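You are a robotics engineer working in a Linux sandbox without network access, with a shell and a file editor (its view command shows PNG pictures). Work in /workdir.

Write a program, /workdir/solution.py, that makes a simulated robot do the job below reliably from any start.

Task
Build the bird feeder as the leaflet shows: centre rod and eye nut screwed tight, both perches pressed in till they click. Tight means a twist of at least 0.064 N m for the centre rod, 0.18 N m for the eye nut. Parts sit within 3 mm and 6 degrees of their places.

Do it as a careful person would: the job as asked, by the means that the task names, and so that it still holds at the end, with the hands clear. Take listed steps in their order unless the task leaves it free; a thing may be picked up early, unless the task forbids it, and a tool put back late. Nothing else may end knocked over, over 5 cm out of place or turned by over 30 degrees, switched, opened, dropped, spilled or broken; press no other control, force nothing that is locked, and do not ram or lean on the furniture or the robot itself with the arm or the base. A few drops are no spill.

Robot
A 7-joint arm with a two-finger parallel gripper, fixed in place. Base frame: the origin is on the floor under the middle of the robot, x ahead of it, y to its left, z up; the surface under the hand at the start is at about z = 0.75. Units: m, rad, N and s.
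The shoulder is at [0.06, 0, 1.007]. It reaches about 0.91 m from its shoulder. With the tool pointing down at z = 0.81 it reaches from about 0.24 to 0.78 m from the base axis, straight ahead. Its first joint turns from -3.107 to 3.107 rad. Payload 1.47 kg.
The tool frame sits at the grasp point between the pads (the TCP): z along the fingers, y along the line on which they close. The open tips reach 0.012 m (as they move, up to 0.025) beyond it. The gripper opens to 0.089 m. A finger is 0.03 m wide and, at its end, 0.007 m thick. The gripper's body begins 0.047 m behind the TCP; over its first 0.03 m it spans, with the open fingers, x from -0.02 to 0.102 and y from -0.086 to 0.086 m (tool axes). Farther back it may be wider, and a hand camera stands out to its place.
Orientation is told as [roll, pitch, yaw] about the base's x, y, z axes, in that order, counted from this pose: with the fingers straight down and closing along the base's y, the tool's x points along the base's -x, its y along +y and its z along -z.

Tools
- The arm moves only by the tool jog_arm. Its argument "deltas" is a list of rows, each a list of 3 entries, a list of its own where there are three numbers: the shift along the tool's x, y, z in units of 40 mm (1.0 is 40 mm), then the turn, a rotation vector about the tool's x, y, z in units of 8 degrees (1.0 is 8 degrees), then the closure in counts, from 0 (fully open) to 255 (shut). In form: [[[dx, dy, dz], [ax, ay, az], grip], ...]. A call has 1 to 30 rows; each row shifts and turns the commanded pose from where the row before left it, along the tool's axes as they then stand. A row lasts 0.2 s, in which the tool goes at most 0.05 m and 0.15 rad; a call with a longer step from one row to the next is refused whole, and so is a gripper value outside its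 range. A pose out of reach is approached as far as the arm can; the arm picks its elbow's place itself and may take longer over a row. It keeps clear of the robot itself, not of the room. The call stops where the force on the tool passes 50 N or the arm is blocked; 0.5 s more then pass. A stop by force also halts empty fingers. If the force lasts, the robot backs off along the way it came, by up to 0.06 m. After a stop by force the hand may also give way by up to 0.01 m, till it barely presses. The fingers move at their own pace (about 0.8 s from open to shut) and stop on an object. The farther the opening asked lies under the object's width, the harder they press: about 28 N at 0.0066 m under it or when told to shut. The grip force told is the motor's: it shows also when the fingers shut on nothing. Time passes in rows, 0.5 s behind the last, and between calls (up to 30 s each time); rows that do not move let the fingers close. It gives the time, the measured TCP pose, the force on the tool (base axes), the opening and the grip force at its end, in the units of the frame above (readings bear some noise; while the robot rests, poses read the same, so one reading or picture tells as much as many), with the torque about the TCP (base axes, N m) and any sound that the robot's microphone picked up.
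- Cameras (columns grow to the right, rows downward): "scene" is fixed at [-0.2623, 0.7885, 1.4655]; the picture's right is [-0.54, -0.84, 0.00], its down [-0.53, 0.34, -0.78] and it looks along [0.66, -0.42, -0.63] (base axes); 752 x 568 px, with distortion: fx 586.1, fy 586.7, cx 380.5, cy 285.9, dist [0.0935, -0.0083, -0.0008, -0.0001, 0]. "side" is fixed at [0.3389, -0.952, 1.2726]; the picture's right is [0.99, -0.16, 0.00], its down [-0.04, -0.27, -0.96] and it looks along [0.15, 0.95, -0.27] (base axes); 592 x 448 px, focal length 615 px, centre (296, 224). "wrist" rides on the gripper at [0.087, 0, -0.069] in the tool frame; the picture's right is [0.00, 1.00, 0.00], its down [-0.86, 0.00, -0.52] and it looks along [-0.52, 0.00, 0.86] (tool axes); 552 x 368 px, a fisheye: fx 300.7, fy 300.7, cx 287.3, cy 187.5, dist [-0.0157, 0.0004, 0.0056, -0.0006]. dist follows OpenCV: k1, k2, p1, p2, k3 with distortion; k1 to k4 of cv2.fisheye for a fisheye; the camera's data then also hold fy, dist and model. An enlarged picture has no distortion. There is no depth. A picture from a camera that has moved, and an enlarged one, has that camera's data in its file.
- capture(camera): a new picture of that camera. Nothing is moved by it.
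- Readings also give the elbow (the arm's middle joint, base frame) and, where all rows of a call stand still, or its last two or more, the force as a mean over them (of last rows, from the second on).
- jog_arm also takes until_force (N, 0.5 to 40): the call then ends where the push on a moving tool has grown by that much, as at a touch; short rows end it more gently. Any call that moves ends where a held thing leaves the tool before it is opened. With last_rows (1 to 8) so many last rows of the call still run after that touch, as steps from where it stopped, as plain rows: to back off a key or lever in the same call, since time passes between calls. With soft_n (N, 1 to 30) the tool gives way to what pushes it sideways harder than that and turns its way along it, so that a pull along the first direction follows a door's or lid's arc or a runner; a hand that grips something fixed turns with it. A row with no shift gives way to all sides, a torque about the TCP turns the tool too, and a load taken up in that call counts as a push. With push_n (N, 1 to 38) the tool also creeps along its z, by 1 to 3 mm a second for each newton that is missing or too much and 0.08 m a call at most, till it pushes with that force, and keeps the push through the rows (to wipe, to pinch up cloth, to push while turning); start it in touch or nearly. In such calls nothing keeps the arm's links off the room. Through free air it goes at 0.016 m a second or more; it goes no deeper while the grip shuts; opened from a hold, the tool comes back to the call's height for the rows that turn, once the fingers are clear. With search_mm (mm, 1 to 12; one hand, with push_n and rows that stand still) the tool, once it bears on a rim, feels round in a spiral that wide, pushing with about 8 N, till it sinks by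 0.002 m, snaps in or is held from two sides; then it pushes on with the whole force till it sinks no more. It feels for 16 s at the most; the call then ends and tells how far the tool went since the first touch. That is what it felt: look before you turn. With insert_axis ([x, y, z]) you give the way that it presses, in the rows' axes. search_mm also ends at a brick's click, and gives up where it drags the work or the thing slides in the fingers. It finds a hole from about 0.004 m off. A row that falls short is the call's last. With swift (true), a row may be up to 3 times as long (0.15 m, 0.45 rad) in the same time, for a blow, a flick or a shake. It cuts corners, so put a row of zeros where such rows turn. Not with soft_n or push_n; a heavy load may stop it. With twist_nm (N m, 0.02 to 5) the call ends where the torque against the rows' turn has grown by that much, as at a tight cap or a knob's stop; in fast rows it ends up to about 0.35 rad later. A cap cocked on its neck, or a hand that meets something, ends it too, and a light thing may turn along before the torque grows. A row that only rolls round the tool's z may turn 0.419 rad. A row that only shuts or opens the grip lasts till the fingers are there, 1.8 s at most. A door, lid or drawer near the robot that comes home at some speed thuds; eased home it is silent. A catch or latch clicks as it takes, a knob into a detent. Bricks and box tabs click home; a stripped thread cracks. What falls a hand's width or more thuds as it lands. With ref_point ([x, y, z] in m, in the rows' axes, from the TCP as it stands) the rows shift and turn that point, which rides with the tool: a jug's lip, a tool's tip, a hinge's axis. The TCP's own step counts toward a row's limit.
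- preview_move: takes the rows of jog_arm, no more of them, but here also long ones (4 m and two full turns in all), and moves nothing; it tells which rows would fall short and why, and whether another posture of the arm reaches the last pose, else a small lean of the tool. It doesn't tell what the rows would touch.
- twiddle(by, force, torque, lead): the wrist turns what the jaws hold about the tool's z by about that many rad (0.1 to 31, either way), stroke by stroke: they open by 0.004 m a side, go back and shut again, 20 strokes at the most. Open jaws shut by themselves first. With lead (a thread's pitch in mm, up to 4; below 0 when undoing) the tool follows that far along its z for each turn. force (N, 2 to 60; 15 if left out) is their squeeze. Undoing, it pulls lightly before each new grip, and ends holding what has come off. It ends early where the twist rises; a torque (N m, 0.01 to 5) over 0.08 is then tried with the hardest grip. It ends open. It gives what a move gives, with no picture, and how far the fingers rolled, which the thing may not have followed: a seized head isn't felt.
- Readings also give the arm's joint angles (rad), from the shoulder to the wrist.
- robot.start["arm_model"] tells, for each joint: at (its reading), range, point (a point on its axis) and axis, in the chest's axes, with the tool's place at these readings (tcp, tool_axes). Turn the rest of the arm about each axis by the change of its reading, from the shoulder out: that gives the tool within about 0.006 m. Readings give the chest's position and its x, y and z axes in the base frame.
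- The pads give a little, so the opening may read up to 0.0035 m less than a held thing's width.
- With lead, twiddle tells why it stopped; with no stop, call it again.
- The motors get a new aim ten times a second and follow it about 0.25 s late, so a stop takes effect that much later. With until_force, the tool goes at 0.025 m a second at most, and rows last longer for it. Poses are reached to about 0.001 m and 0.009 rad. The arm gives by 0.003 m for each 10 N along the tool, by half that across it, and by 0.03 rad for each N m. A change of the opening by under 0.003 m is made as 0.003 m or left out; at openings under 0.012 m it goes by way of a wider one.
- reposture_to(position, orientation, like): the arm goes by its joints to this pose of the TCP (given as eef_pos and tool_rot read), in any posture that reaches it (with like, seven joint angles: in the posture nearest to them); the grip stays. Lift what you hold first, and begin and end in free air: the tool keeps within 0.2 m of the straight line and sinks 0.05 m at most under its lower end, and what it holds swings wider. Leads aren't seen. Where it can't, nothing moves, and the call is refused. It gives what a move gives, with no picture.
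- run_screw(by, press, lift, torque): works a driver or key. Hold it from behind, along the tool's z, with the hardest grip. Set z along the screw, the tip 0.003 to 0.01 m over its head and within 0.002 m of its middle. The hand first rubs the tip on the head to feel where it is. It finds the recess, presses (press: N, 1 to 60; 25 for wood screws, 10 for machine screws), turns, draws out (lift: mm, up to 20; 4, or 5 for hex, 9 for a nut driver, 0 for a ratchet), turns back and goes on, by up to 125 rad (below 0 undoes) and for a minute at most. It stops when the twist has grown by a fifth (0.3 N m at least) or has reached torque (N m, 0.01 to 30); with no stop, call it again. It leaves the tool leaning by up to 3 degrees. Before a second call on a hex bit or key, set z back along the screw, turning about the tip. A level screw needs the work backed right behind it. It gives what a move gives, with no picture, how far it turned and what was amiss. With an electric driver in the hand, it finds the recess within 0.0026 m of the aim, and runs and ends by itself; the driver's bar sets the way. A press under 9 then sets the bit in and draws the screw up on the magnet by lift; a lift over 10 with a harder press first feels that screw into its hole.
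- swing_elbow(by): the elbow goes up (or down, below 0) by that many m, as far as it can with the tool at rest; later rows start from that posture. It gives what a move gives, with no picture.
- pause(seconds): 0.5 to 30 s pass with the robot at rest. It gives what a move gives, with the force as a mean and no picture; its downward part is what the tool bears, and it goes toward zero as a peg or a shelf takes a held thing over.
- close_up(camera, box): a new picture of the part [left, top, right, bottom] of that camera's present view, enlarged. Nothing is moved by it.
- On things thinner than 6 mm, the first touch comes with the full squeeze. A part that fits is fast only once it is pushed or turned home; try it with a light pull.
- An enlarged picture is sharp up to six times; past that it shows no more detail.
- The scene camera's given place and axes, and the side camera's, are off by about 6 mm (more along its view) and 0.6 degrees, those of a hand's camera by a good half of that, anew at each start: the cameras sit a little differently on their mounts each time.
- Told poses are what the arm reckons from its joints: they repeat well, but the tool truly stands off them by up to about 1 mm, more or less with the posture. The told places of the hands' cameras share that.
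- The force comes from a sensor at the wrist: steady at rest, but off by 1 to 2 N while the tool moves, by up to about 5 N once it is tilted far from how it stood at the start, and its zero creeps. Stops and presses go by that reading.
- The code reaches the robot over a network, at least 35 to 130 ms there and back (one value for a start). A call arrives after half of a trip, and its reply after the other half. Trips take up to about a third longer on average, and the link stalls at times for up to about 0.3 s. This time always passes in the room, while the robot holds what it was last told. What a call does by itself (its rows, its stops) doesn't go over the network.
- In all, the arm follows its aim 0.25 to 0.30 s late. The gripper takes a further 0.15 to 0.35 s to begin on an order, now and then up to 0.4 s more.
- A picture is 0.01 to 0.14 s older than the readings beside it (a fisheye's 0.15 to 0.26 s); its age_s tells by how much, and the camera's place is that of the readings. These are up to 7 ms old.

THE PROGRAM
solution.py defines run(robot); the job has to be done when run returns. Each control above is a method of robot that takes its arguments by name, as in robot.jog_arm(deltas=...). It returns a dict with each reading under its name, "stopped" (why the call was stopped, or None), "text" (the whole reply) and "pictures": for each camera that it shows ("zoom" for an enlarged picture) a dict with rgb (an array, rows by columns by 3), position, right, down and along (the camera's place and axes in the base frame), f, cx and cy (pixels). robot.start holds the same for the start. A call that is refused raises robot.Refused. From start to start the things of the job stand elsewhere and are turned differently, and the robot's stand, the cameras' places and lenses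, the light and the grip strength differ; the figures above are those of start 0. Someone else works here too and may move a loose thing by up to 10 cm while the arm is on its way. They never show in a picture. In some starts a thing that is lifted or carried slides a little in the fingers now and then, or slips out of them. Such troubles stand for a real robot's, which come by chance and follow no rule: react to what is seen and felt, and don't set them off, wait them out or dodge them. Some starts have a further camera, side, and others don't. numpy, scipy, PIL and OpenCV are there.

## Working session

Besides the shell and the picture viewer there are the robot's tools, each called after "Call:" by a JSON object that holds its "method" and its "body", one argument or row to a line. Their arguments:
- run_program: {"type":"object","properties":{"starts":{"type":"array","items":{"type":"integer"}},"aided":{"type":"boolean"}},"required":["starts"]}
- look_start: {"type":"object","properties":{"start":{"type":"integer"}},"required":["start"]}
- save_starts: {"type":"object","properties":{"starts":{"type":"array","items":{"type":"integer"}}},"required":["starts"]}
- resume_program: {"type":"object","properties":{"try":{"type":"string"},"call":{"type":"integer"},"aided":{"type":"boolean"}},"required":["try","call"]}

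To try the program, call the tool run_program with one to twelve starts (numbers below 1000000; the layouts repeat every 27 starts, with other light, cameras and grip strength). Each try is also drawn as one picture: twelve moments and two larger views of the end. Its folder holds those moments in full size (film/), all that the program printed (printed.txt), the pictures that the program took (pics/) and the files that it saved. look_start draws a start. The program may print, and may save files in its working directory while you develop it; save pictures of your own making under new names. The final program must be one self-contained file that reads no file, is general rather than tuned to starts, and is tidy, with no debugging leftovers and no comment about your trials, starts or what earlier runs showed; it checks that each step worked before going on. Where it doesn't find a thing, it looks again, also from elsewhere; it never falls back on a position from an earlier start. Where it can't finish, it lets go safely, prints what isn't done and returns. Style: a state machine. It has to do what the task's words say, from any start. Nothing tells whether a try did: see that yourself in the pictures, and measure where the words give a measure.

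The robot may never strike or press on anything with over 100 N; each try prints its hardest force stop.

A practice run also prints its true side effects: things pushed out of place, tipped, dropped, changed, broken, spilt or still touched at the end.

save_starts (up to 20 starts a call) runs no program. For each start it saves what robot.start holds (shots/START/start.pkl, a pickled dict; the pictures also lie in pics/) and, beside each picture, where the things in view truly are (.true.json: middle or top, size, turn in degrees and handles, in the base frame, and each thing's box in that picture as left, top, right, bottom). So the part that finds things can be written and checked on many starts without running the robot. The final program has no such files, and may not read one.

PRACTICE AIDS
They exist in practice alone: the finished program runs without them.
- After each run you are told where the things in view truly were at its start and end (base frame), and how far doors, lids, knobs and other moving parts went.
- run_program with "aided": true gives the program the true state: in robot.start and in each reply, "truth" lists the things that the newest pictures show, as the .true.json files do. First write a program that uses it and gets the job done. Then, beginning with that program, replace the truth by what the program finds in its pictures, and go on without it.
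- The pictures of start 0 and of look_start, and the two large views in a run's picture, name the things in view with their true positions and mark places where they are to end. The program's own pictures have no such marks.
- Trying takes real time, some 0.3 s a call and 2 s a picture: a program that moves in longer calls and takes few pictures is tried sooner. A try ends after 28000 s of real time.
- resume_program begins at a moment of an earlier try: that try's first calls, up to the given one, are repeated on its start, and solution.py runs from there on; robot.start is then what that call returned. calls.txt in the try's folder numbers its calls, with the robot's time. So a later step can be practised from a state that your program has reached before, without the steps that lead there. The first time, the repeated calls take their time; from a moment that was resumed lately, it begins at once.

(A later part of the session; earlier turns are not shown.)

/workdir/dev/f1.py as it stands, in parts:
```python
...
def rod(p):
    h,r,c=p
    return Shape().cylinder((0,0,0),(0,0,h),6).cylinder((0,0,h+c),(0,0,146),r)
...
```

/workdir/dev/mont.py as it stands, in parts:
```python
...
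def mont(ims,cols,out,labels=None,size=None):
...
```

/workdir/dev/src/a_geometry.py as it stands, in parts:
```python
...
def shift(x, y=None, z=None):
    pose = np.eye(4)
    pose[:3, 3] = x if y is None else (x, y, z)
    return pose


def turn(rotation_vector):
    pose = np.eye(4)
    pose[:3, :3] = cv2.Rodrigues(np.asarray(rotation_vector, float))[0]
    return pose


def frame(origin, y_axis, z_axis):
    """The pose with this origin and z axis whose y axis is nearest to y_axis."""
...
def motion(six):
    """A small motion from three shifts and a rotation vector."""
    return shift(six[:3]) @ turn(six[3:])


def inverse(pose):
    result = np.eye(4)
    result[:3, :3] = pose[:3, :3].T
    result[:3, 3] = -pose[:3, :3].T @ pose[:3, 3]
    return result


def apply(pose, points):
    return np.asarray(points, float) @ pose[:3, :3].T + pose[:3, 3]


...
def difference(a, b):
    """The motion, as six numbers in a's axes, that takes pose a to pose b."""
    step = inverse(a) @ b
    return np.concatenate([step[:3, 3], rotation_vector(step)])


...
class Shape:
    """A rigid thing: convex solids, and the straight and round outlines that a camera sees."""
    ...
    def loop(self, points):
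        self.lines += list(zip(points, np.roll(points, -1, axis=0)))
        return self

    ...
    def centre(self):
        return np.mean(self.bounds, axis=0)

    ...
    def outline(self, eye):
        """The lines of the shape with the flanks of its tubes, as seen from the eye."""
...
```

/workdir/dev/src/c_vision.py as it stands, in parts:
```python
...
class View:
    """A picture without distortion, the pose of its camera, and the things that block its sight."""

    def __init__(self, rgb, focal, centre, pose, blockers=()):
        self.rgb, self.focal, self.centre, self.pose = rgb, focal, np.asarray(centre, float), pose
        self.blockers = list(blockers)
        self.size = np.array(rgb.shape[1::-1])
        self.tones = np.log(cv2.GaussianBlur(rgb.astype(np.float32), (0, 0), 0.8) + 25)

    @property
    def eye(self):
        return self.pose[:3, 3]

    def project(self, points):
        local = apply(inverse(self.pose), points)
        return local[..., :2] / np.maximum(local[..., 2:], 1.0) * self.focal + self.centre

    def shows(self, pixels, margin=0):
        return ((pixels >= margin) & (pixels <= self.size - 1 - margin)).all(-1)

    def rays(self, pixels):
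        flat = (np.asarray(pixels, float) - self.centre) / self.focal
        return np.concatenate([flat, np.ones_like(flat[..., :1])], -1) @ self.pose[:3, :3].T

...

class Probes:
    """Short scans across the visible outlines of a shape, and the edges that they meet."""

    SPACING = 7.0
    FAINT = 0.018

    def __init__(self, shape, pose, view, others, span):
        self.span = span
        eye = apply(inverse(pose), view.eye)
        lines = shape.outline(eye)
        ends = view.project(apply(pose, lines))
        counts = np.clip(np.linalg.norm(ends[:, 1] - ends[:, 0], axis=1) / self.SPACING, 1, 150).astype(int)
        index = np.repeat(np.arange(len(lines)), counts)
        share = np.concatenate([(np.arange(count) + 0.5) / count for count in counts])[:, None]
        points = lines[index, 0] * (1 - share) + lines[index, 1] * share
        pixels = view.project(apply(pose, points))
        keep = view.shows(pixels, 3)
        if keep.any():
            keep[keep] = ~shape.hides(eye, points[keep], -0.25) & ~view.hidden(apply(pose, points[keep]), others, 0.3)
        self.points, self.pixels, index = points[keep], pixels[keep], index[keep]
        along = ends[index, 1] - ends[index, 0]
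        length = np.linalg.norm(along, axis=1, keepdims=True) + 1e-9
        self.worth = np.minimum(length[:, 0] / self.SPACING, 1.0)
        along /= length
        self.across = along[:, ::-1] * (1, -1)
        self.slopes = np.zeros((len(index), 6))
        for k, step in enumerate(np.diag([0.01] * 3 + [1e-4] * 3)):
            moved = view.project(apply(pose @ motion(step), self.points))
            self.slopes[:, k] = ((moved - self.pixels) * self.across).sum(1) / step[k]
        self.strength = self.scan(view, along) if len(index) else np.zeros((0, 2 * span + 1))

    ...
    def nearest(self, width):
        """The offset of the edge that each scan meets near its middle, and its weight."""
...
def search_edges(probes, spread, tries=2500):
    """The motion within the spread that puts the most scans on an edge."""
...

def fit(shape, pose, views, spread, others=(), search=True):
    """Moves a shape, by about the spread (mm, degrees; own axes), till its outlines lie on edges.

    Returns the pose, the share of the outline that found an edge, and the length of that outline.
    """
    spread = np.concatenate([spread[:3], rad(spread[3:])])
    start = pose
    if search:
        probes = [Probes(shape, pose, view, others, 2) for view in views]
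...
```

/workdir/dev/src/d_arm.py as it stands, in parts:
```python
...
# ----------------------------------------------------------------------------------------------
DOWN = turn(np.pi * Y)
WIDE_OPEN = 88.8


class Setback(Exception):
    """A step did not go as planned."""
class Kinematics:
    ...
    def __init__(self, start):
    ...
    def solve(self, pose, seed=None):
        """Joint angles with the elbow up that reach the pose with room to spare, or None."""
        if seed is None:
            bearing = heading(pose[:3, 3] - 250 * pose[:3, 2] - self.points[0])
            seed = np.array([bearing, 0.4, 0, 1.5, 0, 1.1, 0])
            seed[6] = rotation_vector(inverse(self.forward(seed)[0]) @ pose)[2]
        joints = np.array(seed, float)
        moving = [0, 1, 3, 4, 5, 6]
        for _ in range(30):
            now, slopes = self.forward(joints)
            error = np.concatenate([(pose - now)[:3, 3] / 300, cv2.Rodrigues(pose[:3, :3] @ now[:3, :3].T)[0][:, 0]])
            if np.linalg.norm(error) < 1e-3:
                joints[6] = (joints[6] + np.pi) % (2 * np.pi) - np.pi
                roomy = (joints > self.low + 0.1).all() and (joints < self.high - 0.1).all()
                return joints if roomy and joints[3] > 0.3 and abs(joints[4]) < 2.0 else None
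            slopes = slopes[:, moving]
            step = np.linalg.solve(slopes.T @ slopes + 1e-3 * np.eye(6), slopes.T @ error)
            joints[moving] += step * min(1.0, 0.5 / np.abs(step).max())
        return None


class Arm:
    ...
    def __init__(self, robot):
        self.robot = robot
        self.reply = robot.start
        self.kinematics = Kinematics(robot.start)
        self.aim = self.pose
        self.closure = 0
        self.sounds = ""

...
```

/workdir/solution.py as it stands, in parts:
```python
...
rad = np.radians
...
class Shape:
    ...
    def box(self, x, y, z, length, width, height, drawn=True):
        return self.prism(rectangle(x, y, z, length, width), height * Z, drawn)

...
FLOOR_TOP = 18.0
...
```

View /tmp/a.png

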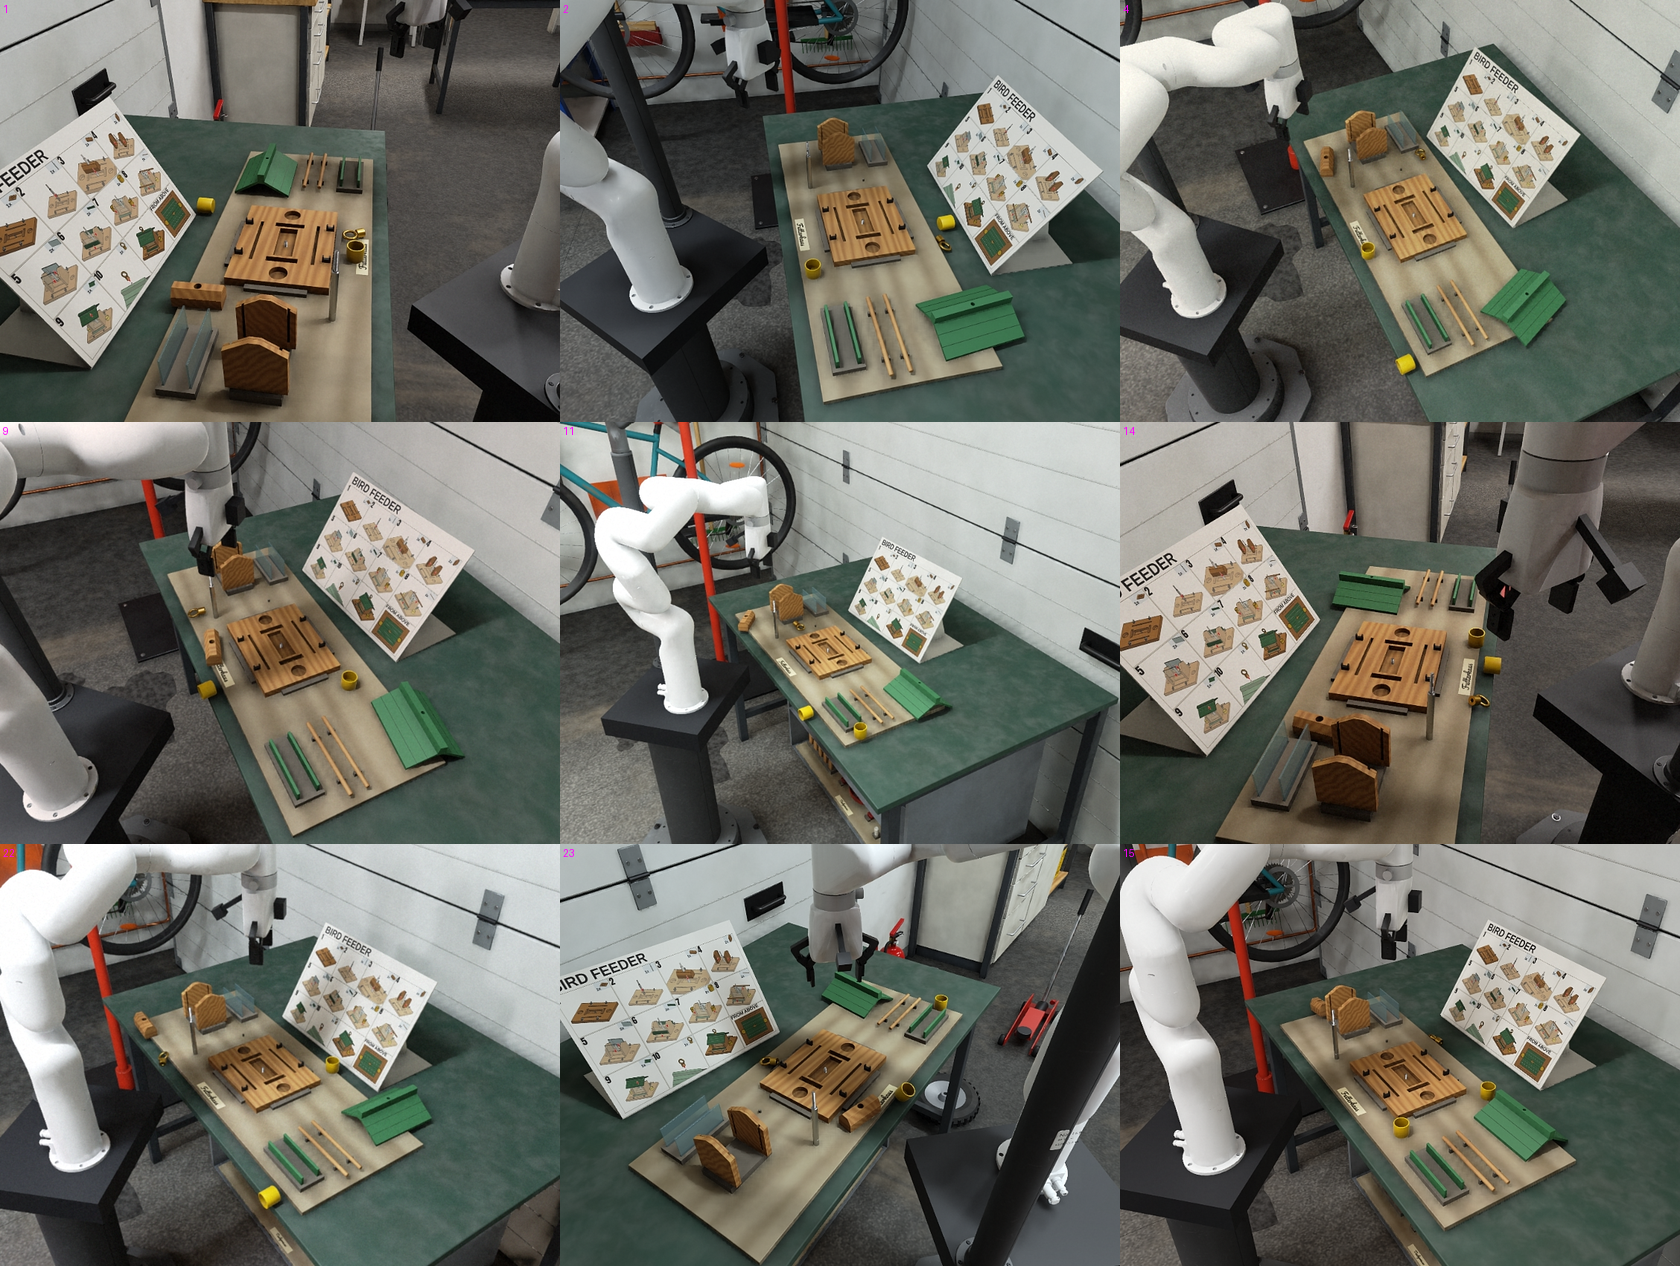

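```bash
cd /workdir/dev/src; python - <<'EOF'
s=open('c_vision.py').read()
s=s.replace('''    def __init__(self, rgb, focal, centre, pose, blockers=()):
        self.rgb, self.focal, self.centre, self.pose = rgb, focal, np.asarray(centre, float), pose
        self.blockers = list(blockers)
        self.size = np.array(rgb.shape[1::-1])
        self.tones = np.log(cv2.GaussianBlur(rgb.astype(np.float32), (0, 0), 0.8) + 25)
''','''    def __init__(self, picture, correction=np.eye(4), blockers=()):
        self.rgb, self.focal, self.centre = picture["rgb"], picture["f"], np.array([picture["cx"], picture["cy"]])
        if "dist" in picture:
            self.straighten(picture)
        self.told = frame(np.array(picture["position"]) * 1000, picture["down"], picture["along"])
        self.pose = self.told @ correction
        self.blockers = list(blockers)
        self.size = np.array(self.rgb.shape[1::-1])
        self.smooth = cv2.GaussianBlur(self.rgb.astype(np.float32), (0, 0), 0.8)
        self.tones = np.log(self.smooth + 25)

    def straighten(self, picture):
        fisheye = picture.get("model") == "fisheye"
        size = np.array(self.rgb.shape[1::-1])
        margin = size // 4 * fisheye
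        lens = np.array([[self.focal, 0, self.centre[0]], [0, picture["fy"], self.centre[1]], [0, 0, 1]])
        self.centre = self.centre + margin
        flat = np.array([[self.focal, 0, self.centre[0]], [0, self.focal, self.centre[1]], [0, 0, 1]])
        maps = (cv2.fisheye if fisheye else cv2).initUndistortRectifyMap(
            lens, np.array(picture["dist"], float), np.eye(3), flat, (size + 2 * margin).tolist(), cv2.CV_32FC1)
        self.rgb = cv2.remap(self.rgb, *maps, cv2.INTER_LINEAR, borderMode=cv2.BORDER_REPLICATE)
''')
s=s.replace('''    def rays(self, pixels):''','''    def colours(self, points):
        """The colours that the picture has at these points; nan where it does not show them."""
        pixels = self.project(points)
        columns, rows = np.moveaxis(np.clip(pixels.round(), 0, self.size - 1).astype(int), -1, 0)
        return np.where(self.shows(pixels)[..., None], self.smooth[rows, columns], np.nan)

    def rays(self, pixels):''')
s=s.replace("def __init__(self, shape, pose, view, others, span):","def __init__(self, shape, pose, view, others, span, pivot=np.eye(4)):")
s=s.replace("moved = view.project(apply(pose @ motion(step), self.points))","moved = view.project(apply(nudged(pose, step, pivot), self.points))")
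s=s.replace('''class Probes:''','''def nudged(pose, six, pivot):
    """A pose after a small motion that is told in the axes of a pivot, which rides with it."""
    return pose @ pivot @ motion(six) @ inverse(pivot)


class Probes:''')
a=s.index("def fit(")
s=s[:a]+'''def fit(shape, pose, views, spread, others=(), pivot=np.eye(4), search=True):
    """Moves a shape, by about the spread (mm and degrees, about the pivot), till its outlines lie on edges.

    Returns the pose and the share of the visible outline that found an edge.
    """
    spread = np.concatenate([spread[:3], rad(spread[3:])])
    start = pose
    if search:
        probes = [Probes(shape, pose, view, others, 2, pivot) for view in views]
        sway = np.concatenate([np.linalg.norm(probe.slopes * spread, axis=1) for probe in probes])
        if len(sway) < 10:
            return pose, 0.0
        span = int(np.clip(np.percentile(sway, 90) * 1.1, 5, 110))
        probes = [Probes(shape, pose, view, others, span, pivot) for view in views]
        pose = nudged(pose, search_edges(probes, spread), pivot)
    stiffness = 1 / (spread + 1e-6) ** 2
    for width in (3.0, 2.0, 1.5, 1.2, 1.2):
        probes = [Probes(shape, pose, view, others, 6, pivot) for view in views]
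        if sum(len(probe.points) for probe in probes) < 10:
            return pose, 0.0
        offsets, weights = np.concatenate([probe.nearest(width) for probe in probes], axis=1)
        slopes = np.concatenate([probe.slopes for probe in probes])
        step = settle(slopes, offsets, weights, 0.6 * width, stiffness, difference(start @ pivot, pose @ pivot))
        pose = nudged(pose, step, pivot)
    found = weights * np.exp(-0.5 * ((offsets - slopes @ step) / 1.5) ** 2)
    return pose, found.sum() / sum(probe.worth.sum() for probe in probes)


def settle(slopes, offsets, weights, width, stiffness, strayed):
    """The step that best explains the offsets, heedless of outliers and drawn back to where it began."""
    step = np.zeros(len(stiffness))
    for _ in range(4):
        trust = weights / (1 + ((offsets - slopes @ step) / width) ** 2) ** 2
        step = np.linalg.solve(slopes.T * trust @ slopes + np.diag(stiffness),
                               slopes.T * trust @ offsets - stiffness * strayed)
    return step


'''
open('c_vision.py','w').write(s)
s=open('d_arm.py').read()
s=s.replace('''DOWN = turn(np.pi * Y)
WIDE_OPEN = 88.8


''','').replace("joints[3] > 0.3","joints[3] > 0.6")
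open('d_arm.py','w').write(s)
EOF
cd ..; cat > core.py <<'EOF'
import glob,os
_d=os.path.dirname(os.path.abspath(__file__))
for _f in sorted(glob.glob(_d+'/src/*.py')):
    exec(compile(open(_f).read(),_f,'exec'))
import pickle,json,time,sys
from mont import mont
np.set_printoptions(suppress=True,linewidth=160,precision=2)
def draw(view,items,others=(),k=1,im=None,col=(0,255,255)):
    im=cv2.resize(view.rgb,None,fx=k,fy=k,interpolation=cv2.INTER_CUBIC) if im is None else im
    for sh,T in items:
        pr=Probes(sh,T,view,others,2)
        for u in pr.pixels: cv2.circle(im,tuple(int(round(((a+0.5)*k-0.5)*8)) for a in u),7,col,-1,cv2.LINE_AA,3)
    return im
def truth(i):
    T={}
    for f in glob.glob(f'/workdir/shots/{i%27}/pics/*.true.json'):
        for x in json.load(open(f))['things']: T[(x['name'],tuple(x['centre']))]=x
    return list(T.values())
def trueboard(i):
    t=truth(i); rod=[x for x in t if 'rod' in x['name']][0]; pe=[x for x in t if 'perch' in x['name']][0]
    B=turn(Z*rad(pe['yaw'])); B[:3,3]=np.array(rod['centre'])*1000-B[:3,:3]@[-175,-105,0]; B[2,3]=762; return B
def startof(i): return pickle.load(open(f'/workdir/shots/{i}/start.pkl','rb'))
def deg6(d): return (np.array(d)*[1,1,1,57.3,57.3,57.3]).round(2)
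def pfit(fn,p,obs,psig=2.0,its=4,tsig=(3,3,3,.025,.025,.025)):
    """obs: list of (views, pose)"""
    from scipy.optimize import least_squares
    p=np.array(p,float); Ts=[o[1] for o in obs]; n=len(p)
    for it in range(its):
        data=[]; sh=fn(p); shs=[fn(p+0.01*e) for e in np.eye(n)]
        for k,(o,T) in enumerate(zip(obs,Ts)):
          for v in o[0]:
            pr=Probes(sh,T,v,(),14); of,w=pr.nearest([6,4,2,2,2,2,2,2][it]); eye=apply(inverse(T),v.eye); lines=sh.outline(eye)
            d=lines[:,1]-lines[:,0]; t=np.clip(((pr.points[:,None]-lines[:,0])*d).sum(2)/((d*d).sum(1)+1e-12),0,1)
            idx=np.linalg.norm(lines[:,0]+t[...,None]*d-pr.points[:,None],axis=2).argmin(1); t=t[np.arange(len(idx)),idx][:,None]
            pts=lambda L_:L_[idx,0]*(1-t)+L_[idx,1]*t
            Jp=np.array([((v.project(apply(T,pts(s.outline(eye))))-pr.pixels)*pr.across).sum(1)/0.01 for s in shs]).T
            data.append((k,of,w,pr.slopes,Jp))
        def res(x):
            return np.concatenate([np.sqrt(w)*(o-J@x[n+6*k:n+6+6*k]-Jp@x[:n]) for (k,o,w,J,Jp) in data]+[x[:n]/psig,x[n:]/np.tile(tsig,len(obs))])
        x=least_squares(res,np.zeros(n+6*len(obs)),loss='cauchy',f_scale=[2,1.5,.7,.7,.7,.7,.7,.7][it]).x
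        p=p+x[:n]; Ts=[T@motion(x[n+6*k:n+6+6*k]) for k,T in enumerate(Ts)]
    print(fn.__name__,p.round(2),np.median(abs(res(x))).round(2))
    return p,Ts
EOF
mkdir -p old; mv f1.py f2.py fitfloor.py grid.py p?.py pfit.py plib.py old/
cat > src/e_find.py <<'EOF'
# ----------------------------------------------------------------------------------------------
# Finding things
# ----------------------------------------------------------------------------------------------
def find_floor(views, height):
    """The pose of the board, from the wooden rectangle of the feeder floor, and how well it fits."""
    cell = 4.0
    xs, ys = np.meshgrid(np.arange(-100, 1000, cell), np.arange(-900, 900, cell))
    grid = np.stack([xs, ys, np.full_like(xs, height + FLOOR_TOP)], -1)
    offsets = np.stack(np.meshgrid(*[np.arange(-48, 49) * cell] * 2), -1)
    best = None, 0.0
    for view in views:
        red, green, blue = np.moveaxis(np.log(view.colours(grid) + 10), -1, 0)
        wood = np.nan_to_num(np.clip(np.minimum((red - blue - 0.45) / 0.25, (red - green - 0.1) / 0.15), 0, 1))
        peaks = []
        for yaw in rad(np.arange(0, 180, 5)):
            outside = (np.abs(offsets @ turn(Z * yaw)[:2, :2]) - (120, 95)).max(-1)
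            stencil = (outside < 0) - 0.7 * ((outside > 5) & (outside < 35))
            match = cv2.filter2D(wood.astype(np.float32), -1, stencil.astype(np.float32))
            row, column = np.unravel_index(match.argmax(), match.shape)
            peaks.append((match.max(), yaw, xs[row, column], ys[row, column]))
        _, yaw, x, y = max(peaks)
        pose, score = fit(FLOOR, shift(x, y, height) @ turn(Z * yaw), [view], (12, 12, 5, 0.3, 0.3, 4))
        if score > best[1] and view.shows(view.project(apply(pose, FLOOR.corners))).mean() > 0.6:
            best = pose, score
    return best


EOF
cat > t1.py <<'EOF'
from core import *
for i in range(27):
    s=startof(i); B=trueboard(i); out=[]
    for cam in ('scene','side','wrist'):
        t=time.time(); T,sc=find_floor([View(s['pictures'][cam])],762)
        if T is None: out.append('none'); continue
        d=min((difference(B,T@h) for h in (np.eye(4),HALF_TURN)),key=lambda d:abs(d[5]))
        out.append(f'{sc:.2f} {deg6(d)[[0,1,2,5]].round(0)}')
    print(i,*out,round(time.time()-t,2),sep=' | ')
EOF
python t1.py
```

```text
0 | 0.89 [17.  7. 10. -0.] | 0.88 [-7. 12.  3.  0.] | 0.92 [-2.  2. -2. -0.] | 0.25
1 | 0.96 [ 4. -6.  2. -0.] | 0.95 [-7. -5.  5.  0.] | none | 0.24
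2 | 0.95 [-2.  6.  8. -0.] | 0.91 [-4.  0.  2.  0.] | 0.93 [-2. -4.  7. -0.] | 0.23
3 | 0.95 [-6. -8. -3.  1.] | 0.82 [10.  9.  4.  0.] | 0.96 [-0.  0. -2.  0.] | 0.24
4 | 0.97 [-10.   9.   2.  -0.] | 0.93 [ 9. -6. -3.  0.] | 0.92 [ 2. -3. -1. -0.] | 0.24
5 | 0.93 [-2. -6.  6.  0.] | 0.86 [-8. 12.  1.  0.] | none | 0.25
6 | 0.94 [ 2. -3. -2. -0.] | 0.89 [-11.  -8.   1.   0.] | 0.88 [-1.  1. -6.  0.] | 0.24
7 | 0.96 [11.  5. -1. -0.] | 0.92 [ 2.  1.  4. -0.] | 0.92 [-0. -2. -5.  0.] | 0.26
8 | 0.95 [ 3.  4. -6. -0.] | 0.89 [8. 1. 3. 0.] | 0.80 [ 2.  1. -1.  0.] | 0.24
9 | 0.95 [-8. -5. 13.  1.] | 0.70 [ 9.  7.  3. -6.] | 0.93 [ 5.  3. -4.  0.] | 0.24
10 | 0.94 [ 3. 10.  6.  1.] | 0.91 [2. 1. 2. 0.] | 0.93 [-0.  2. -1. -0.] | 0.25
11 | 0.93 [-10.   6.   4.   0.] | 0.91 [  6. -14.   2.   0.] | 0.90 [ 4. -0. -3.  0.] | 0.24
12 | 0.97 [-6. -9. -2. -0.] | 0.64 [-71.  -1.   6.   0.] | 0.92 [ 1. -3.  5.  0.] | 0.24
13 | 0.97 [-9. -6.  4.  0.] | 0.95 [-0.  6.  3. -0.] | 0.89 [ 5.  1. -3. -0.] | 0.24
14 | 0.95 [ 8.  4. -3. -0.] | 0.93 [-9. -9.  3.  0.] | 0.89 [-1. -4.  5.  0.] | 0.25
15 | 0.97 [-10.  -3.   8.   1.] | 0.88 [ 1. -7.  2. -0.] | 0.93 [-3. -2.  1. -0.] | 0.24
16 | 0.97 [-1. -3. -1. -0.] | 0.93 [-2. -1.  4. -0.] | 0.93 [ 1.  3. -2.  0.] | 0.23
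17 | 0.95 [-1.  9.  9.  0.] | 0.84 [ 5. -8.  3. -0.] | 0.85 [ 3. -2. -7. -0.] | 0.24
18 | 0.96 [14. 13.  4.  1.] | 0.95 [-7. -2.  5.  0.] | 0.40 [ 27. -29.   2. -90.] | 0.24
19 | 0.94 [ 1. -7.  3.  0.] | 0.92 [-12.   4.   3.   0.] | 0.96 [-0. -0. -0. -0.] | 0.24
20 | 0.95 [ 3.  5. -1. -0.] | 0.91 [-7. -0.  1.  0.] | 0.93 [ 6.  3. -2. -0.] | 0.24
21 | 0.95 [ 3. -5.  1. -0.] | 0.94 [-3.  1.  1.  0.] | 0.96 [ 2. -2.  3. -0.] | 0.24
22 | 0.95 [-4.  0.  1.  0.] | 0.91 [-4. -9. -0. -0.] | 0.91 [-1. -3.  2. -0.] | 0.25
23 | 0.94 [ 4. 16. 14.  0.] | 0.82 [-5.  7.  2. -0.] | 0.88 [-4. -6.  4. -0.] | 0.25
24 | 0.96 [-6.  1. -5. -1.] | 0.95 [ 6.  4.  4. -0.] | 0.95 [ 1. -2. -2. -0.] | 0.24
25 | 0.94 [ 9. 20.  4. -0.] | 0.87 [ 4.  1.  3. -1.] | 0.92 [-2. -4.  2. -0.] | 0.25
26 | 0.95 [-1.  7.  1. -0.] | 0.91 [-1.  3.  3.  0.] | 0.90 [ 5.  1. -5. -1.] | 0.24
```

```bash
cd /workdir/dev; cat > t2.py <<'EOF'
from core import *
def leaf(p):
    w,l,a,z=p; up=np.array([0,np.sin(rad(a)),np.cos(rad(a))])
    return Shape().loop(np.array([(-w/2,0,z),(w/2,0,z),(w/2,0,z)+l*up,(-w/2,0,z)+l*up])).box(0,20,0,1,1,1,drawn=False)
def find_leaflet(views,board,shape,p):
    w,l,a,z=p
    up=np.array([0,np.sin(rad(a)),np.cos(rad(a))]); s=np.linspace(0.03,0.97,14)[:,None]
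    rim=np.concatenate([(s-0.5)*w*X]+[side*w/2*X+s*l*up for side in SIDES]); inward=np.concatenate([0*s+up]+[0*s-side*X for side in SIDES])
    x,y,yaw=np.mgrid[-200:200:8,150:420:5,-30:31:2].reshape(3,-1)
    c,sn=np.cos(rad(yaw))[:,None],np.sin(rad(yaw))[:,None]
    def world(P): return apply(board,np.stack([x[:,None]+c*P[:,0]-sn*P[:,1],y[:,None]+sn*P[:,0]+c*P[:,1],0*c+P[:,2]-12],-1))
    v=views[0]
    sc=np.nan_to_num(np.clip(np.log((v.colours(world(rim+7*inward)).min(-1)+20)/(v.colours(world(rim-7*inward)).min(-1)+20)),-0.7,0.7)).mean(1)
    k=sc.argmax(); return board@shift(x[k],y[k],-12)@turn(Z*rad(yaw[k])),sc[k]
p=(420,297,35,2); obs=[]; ims=[]
for i in (0,1,2,4,9,11,14,22):
    s=startof(i); v=View(s['pictures']['scene']); B=fit(FLOOR,trueboard(i),[v],(15,15,5,.5,.5,1))[0]
    T,sc=find_leaflet([v],B,None,p); T2,s2=fit(leaf(p),T,[v],(15,15,2,6,.5,3)); print(i,sc,deg6(difference(B,T)),deg6(difference(B,T2)),s2); obs.append(([v],T2))
p,Ts=pfit(leaf,p,obs,psig=30,its=6,tsig=(20,20,3,.02,.01,.1))
mont([draw(o[0][0],[(leaf(p),T)],col=(255,0,0)) for o,T in zip(obs,Ts)],4,'/tmp/a.png',size=450)
EOF
python t2.py
```

```text
0 0.52097267 [  0. 190. -12.   0.   0.  -4.] [ -0.5  197.53 -11.63   3.26  -0.67  -4.71] 0.7435740919432594
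1 0.51433706 [-96. 235. -12.  -0.  -0.  -6.] [-88.53 245.33 -13.37   5.09  -0.32  -3.82] 0.8456573123754545
2 0.51693356 [-16. 250. -12.   0.   0.   0.] [-10.89 250.32 -12.07   3.98  -0.24   0.5 ] 0.8197491084664881
4 0.60134 [-80. 205. -12.   0.   0.   8.] [-73.35 204.83 -12.07   3.29   0.25   7.79] 0.8536134729101256
9 0.5614317 [-72. 215. -12.   0.  -0.   6.] [-65.58 218.33 -11.78   3.46   0.14   6.89] 0.8132465325927288
11 0.4932528 [-32. 225. -12.  -0.  -0.   4.] [-23.85 224.8  -11.34   5.33   0.59   3.31] 0.849843158452177
14 0.50711906 [-64. 225. -12.  -0.  -0.  -6.] [-52.19 238.91 -11.49   5.43  -0.27  -5.13] 0.8118644852850373
22 0.5866235 [ -8. 205. -12.   0.   0.   2.] [  0.48 202.01 -11.91   5.14   0.41   0.8 ] 0.8481200431452254
leaf [424.8  305.66  34.08  -4.87] 0.09
```

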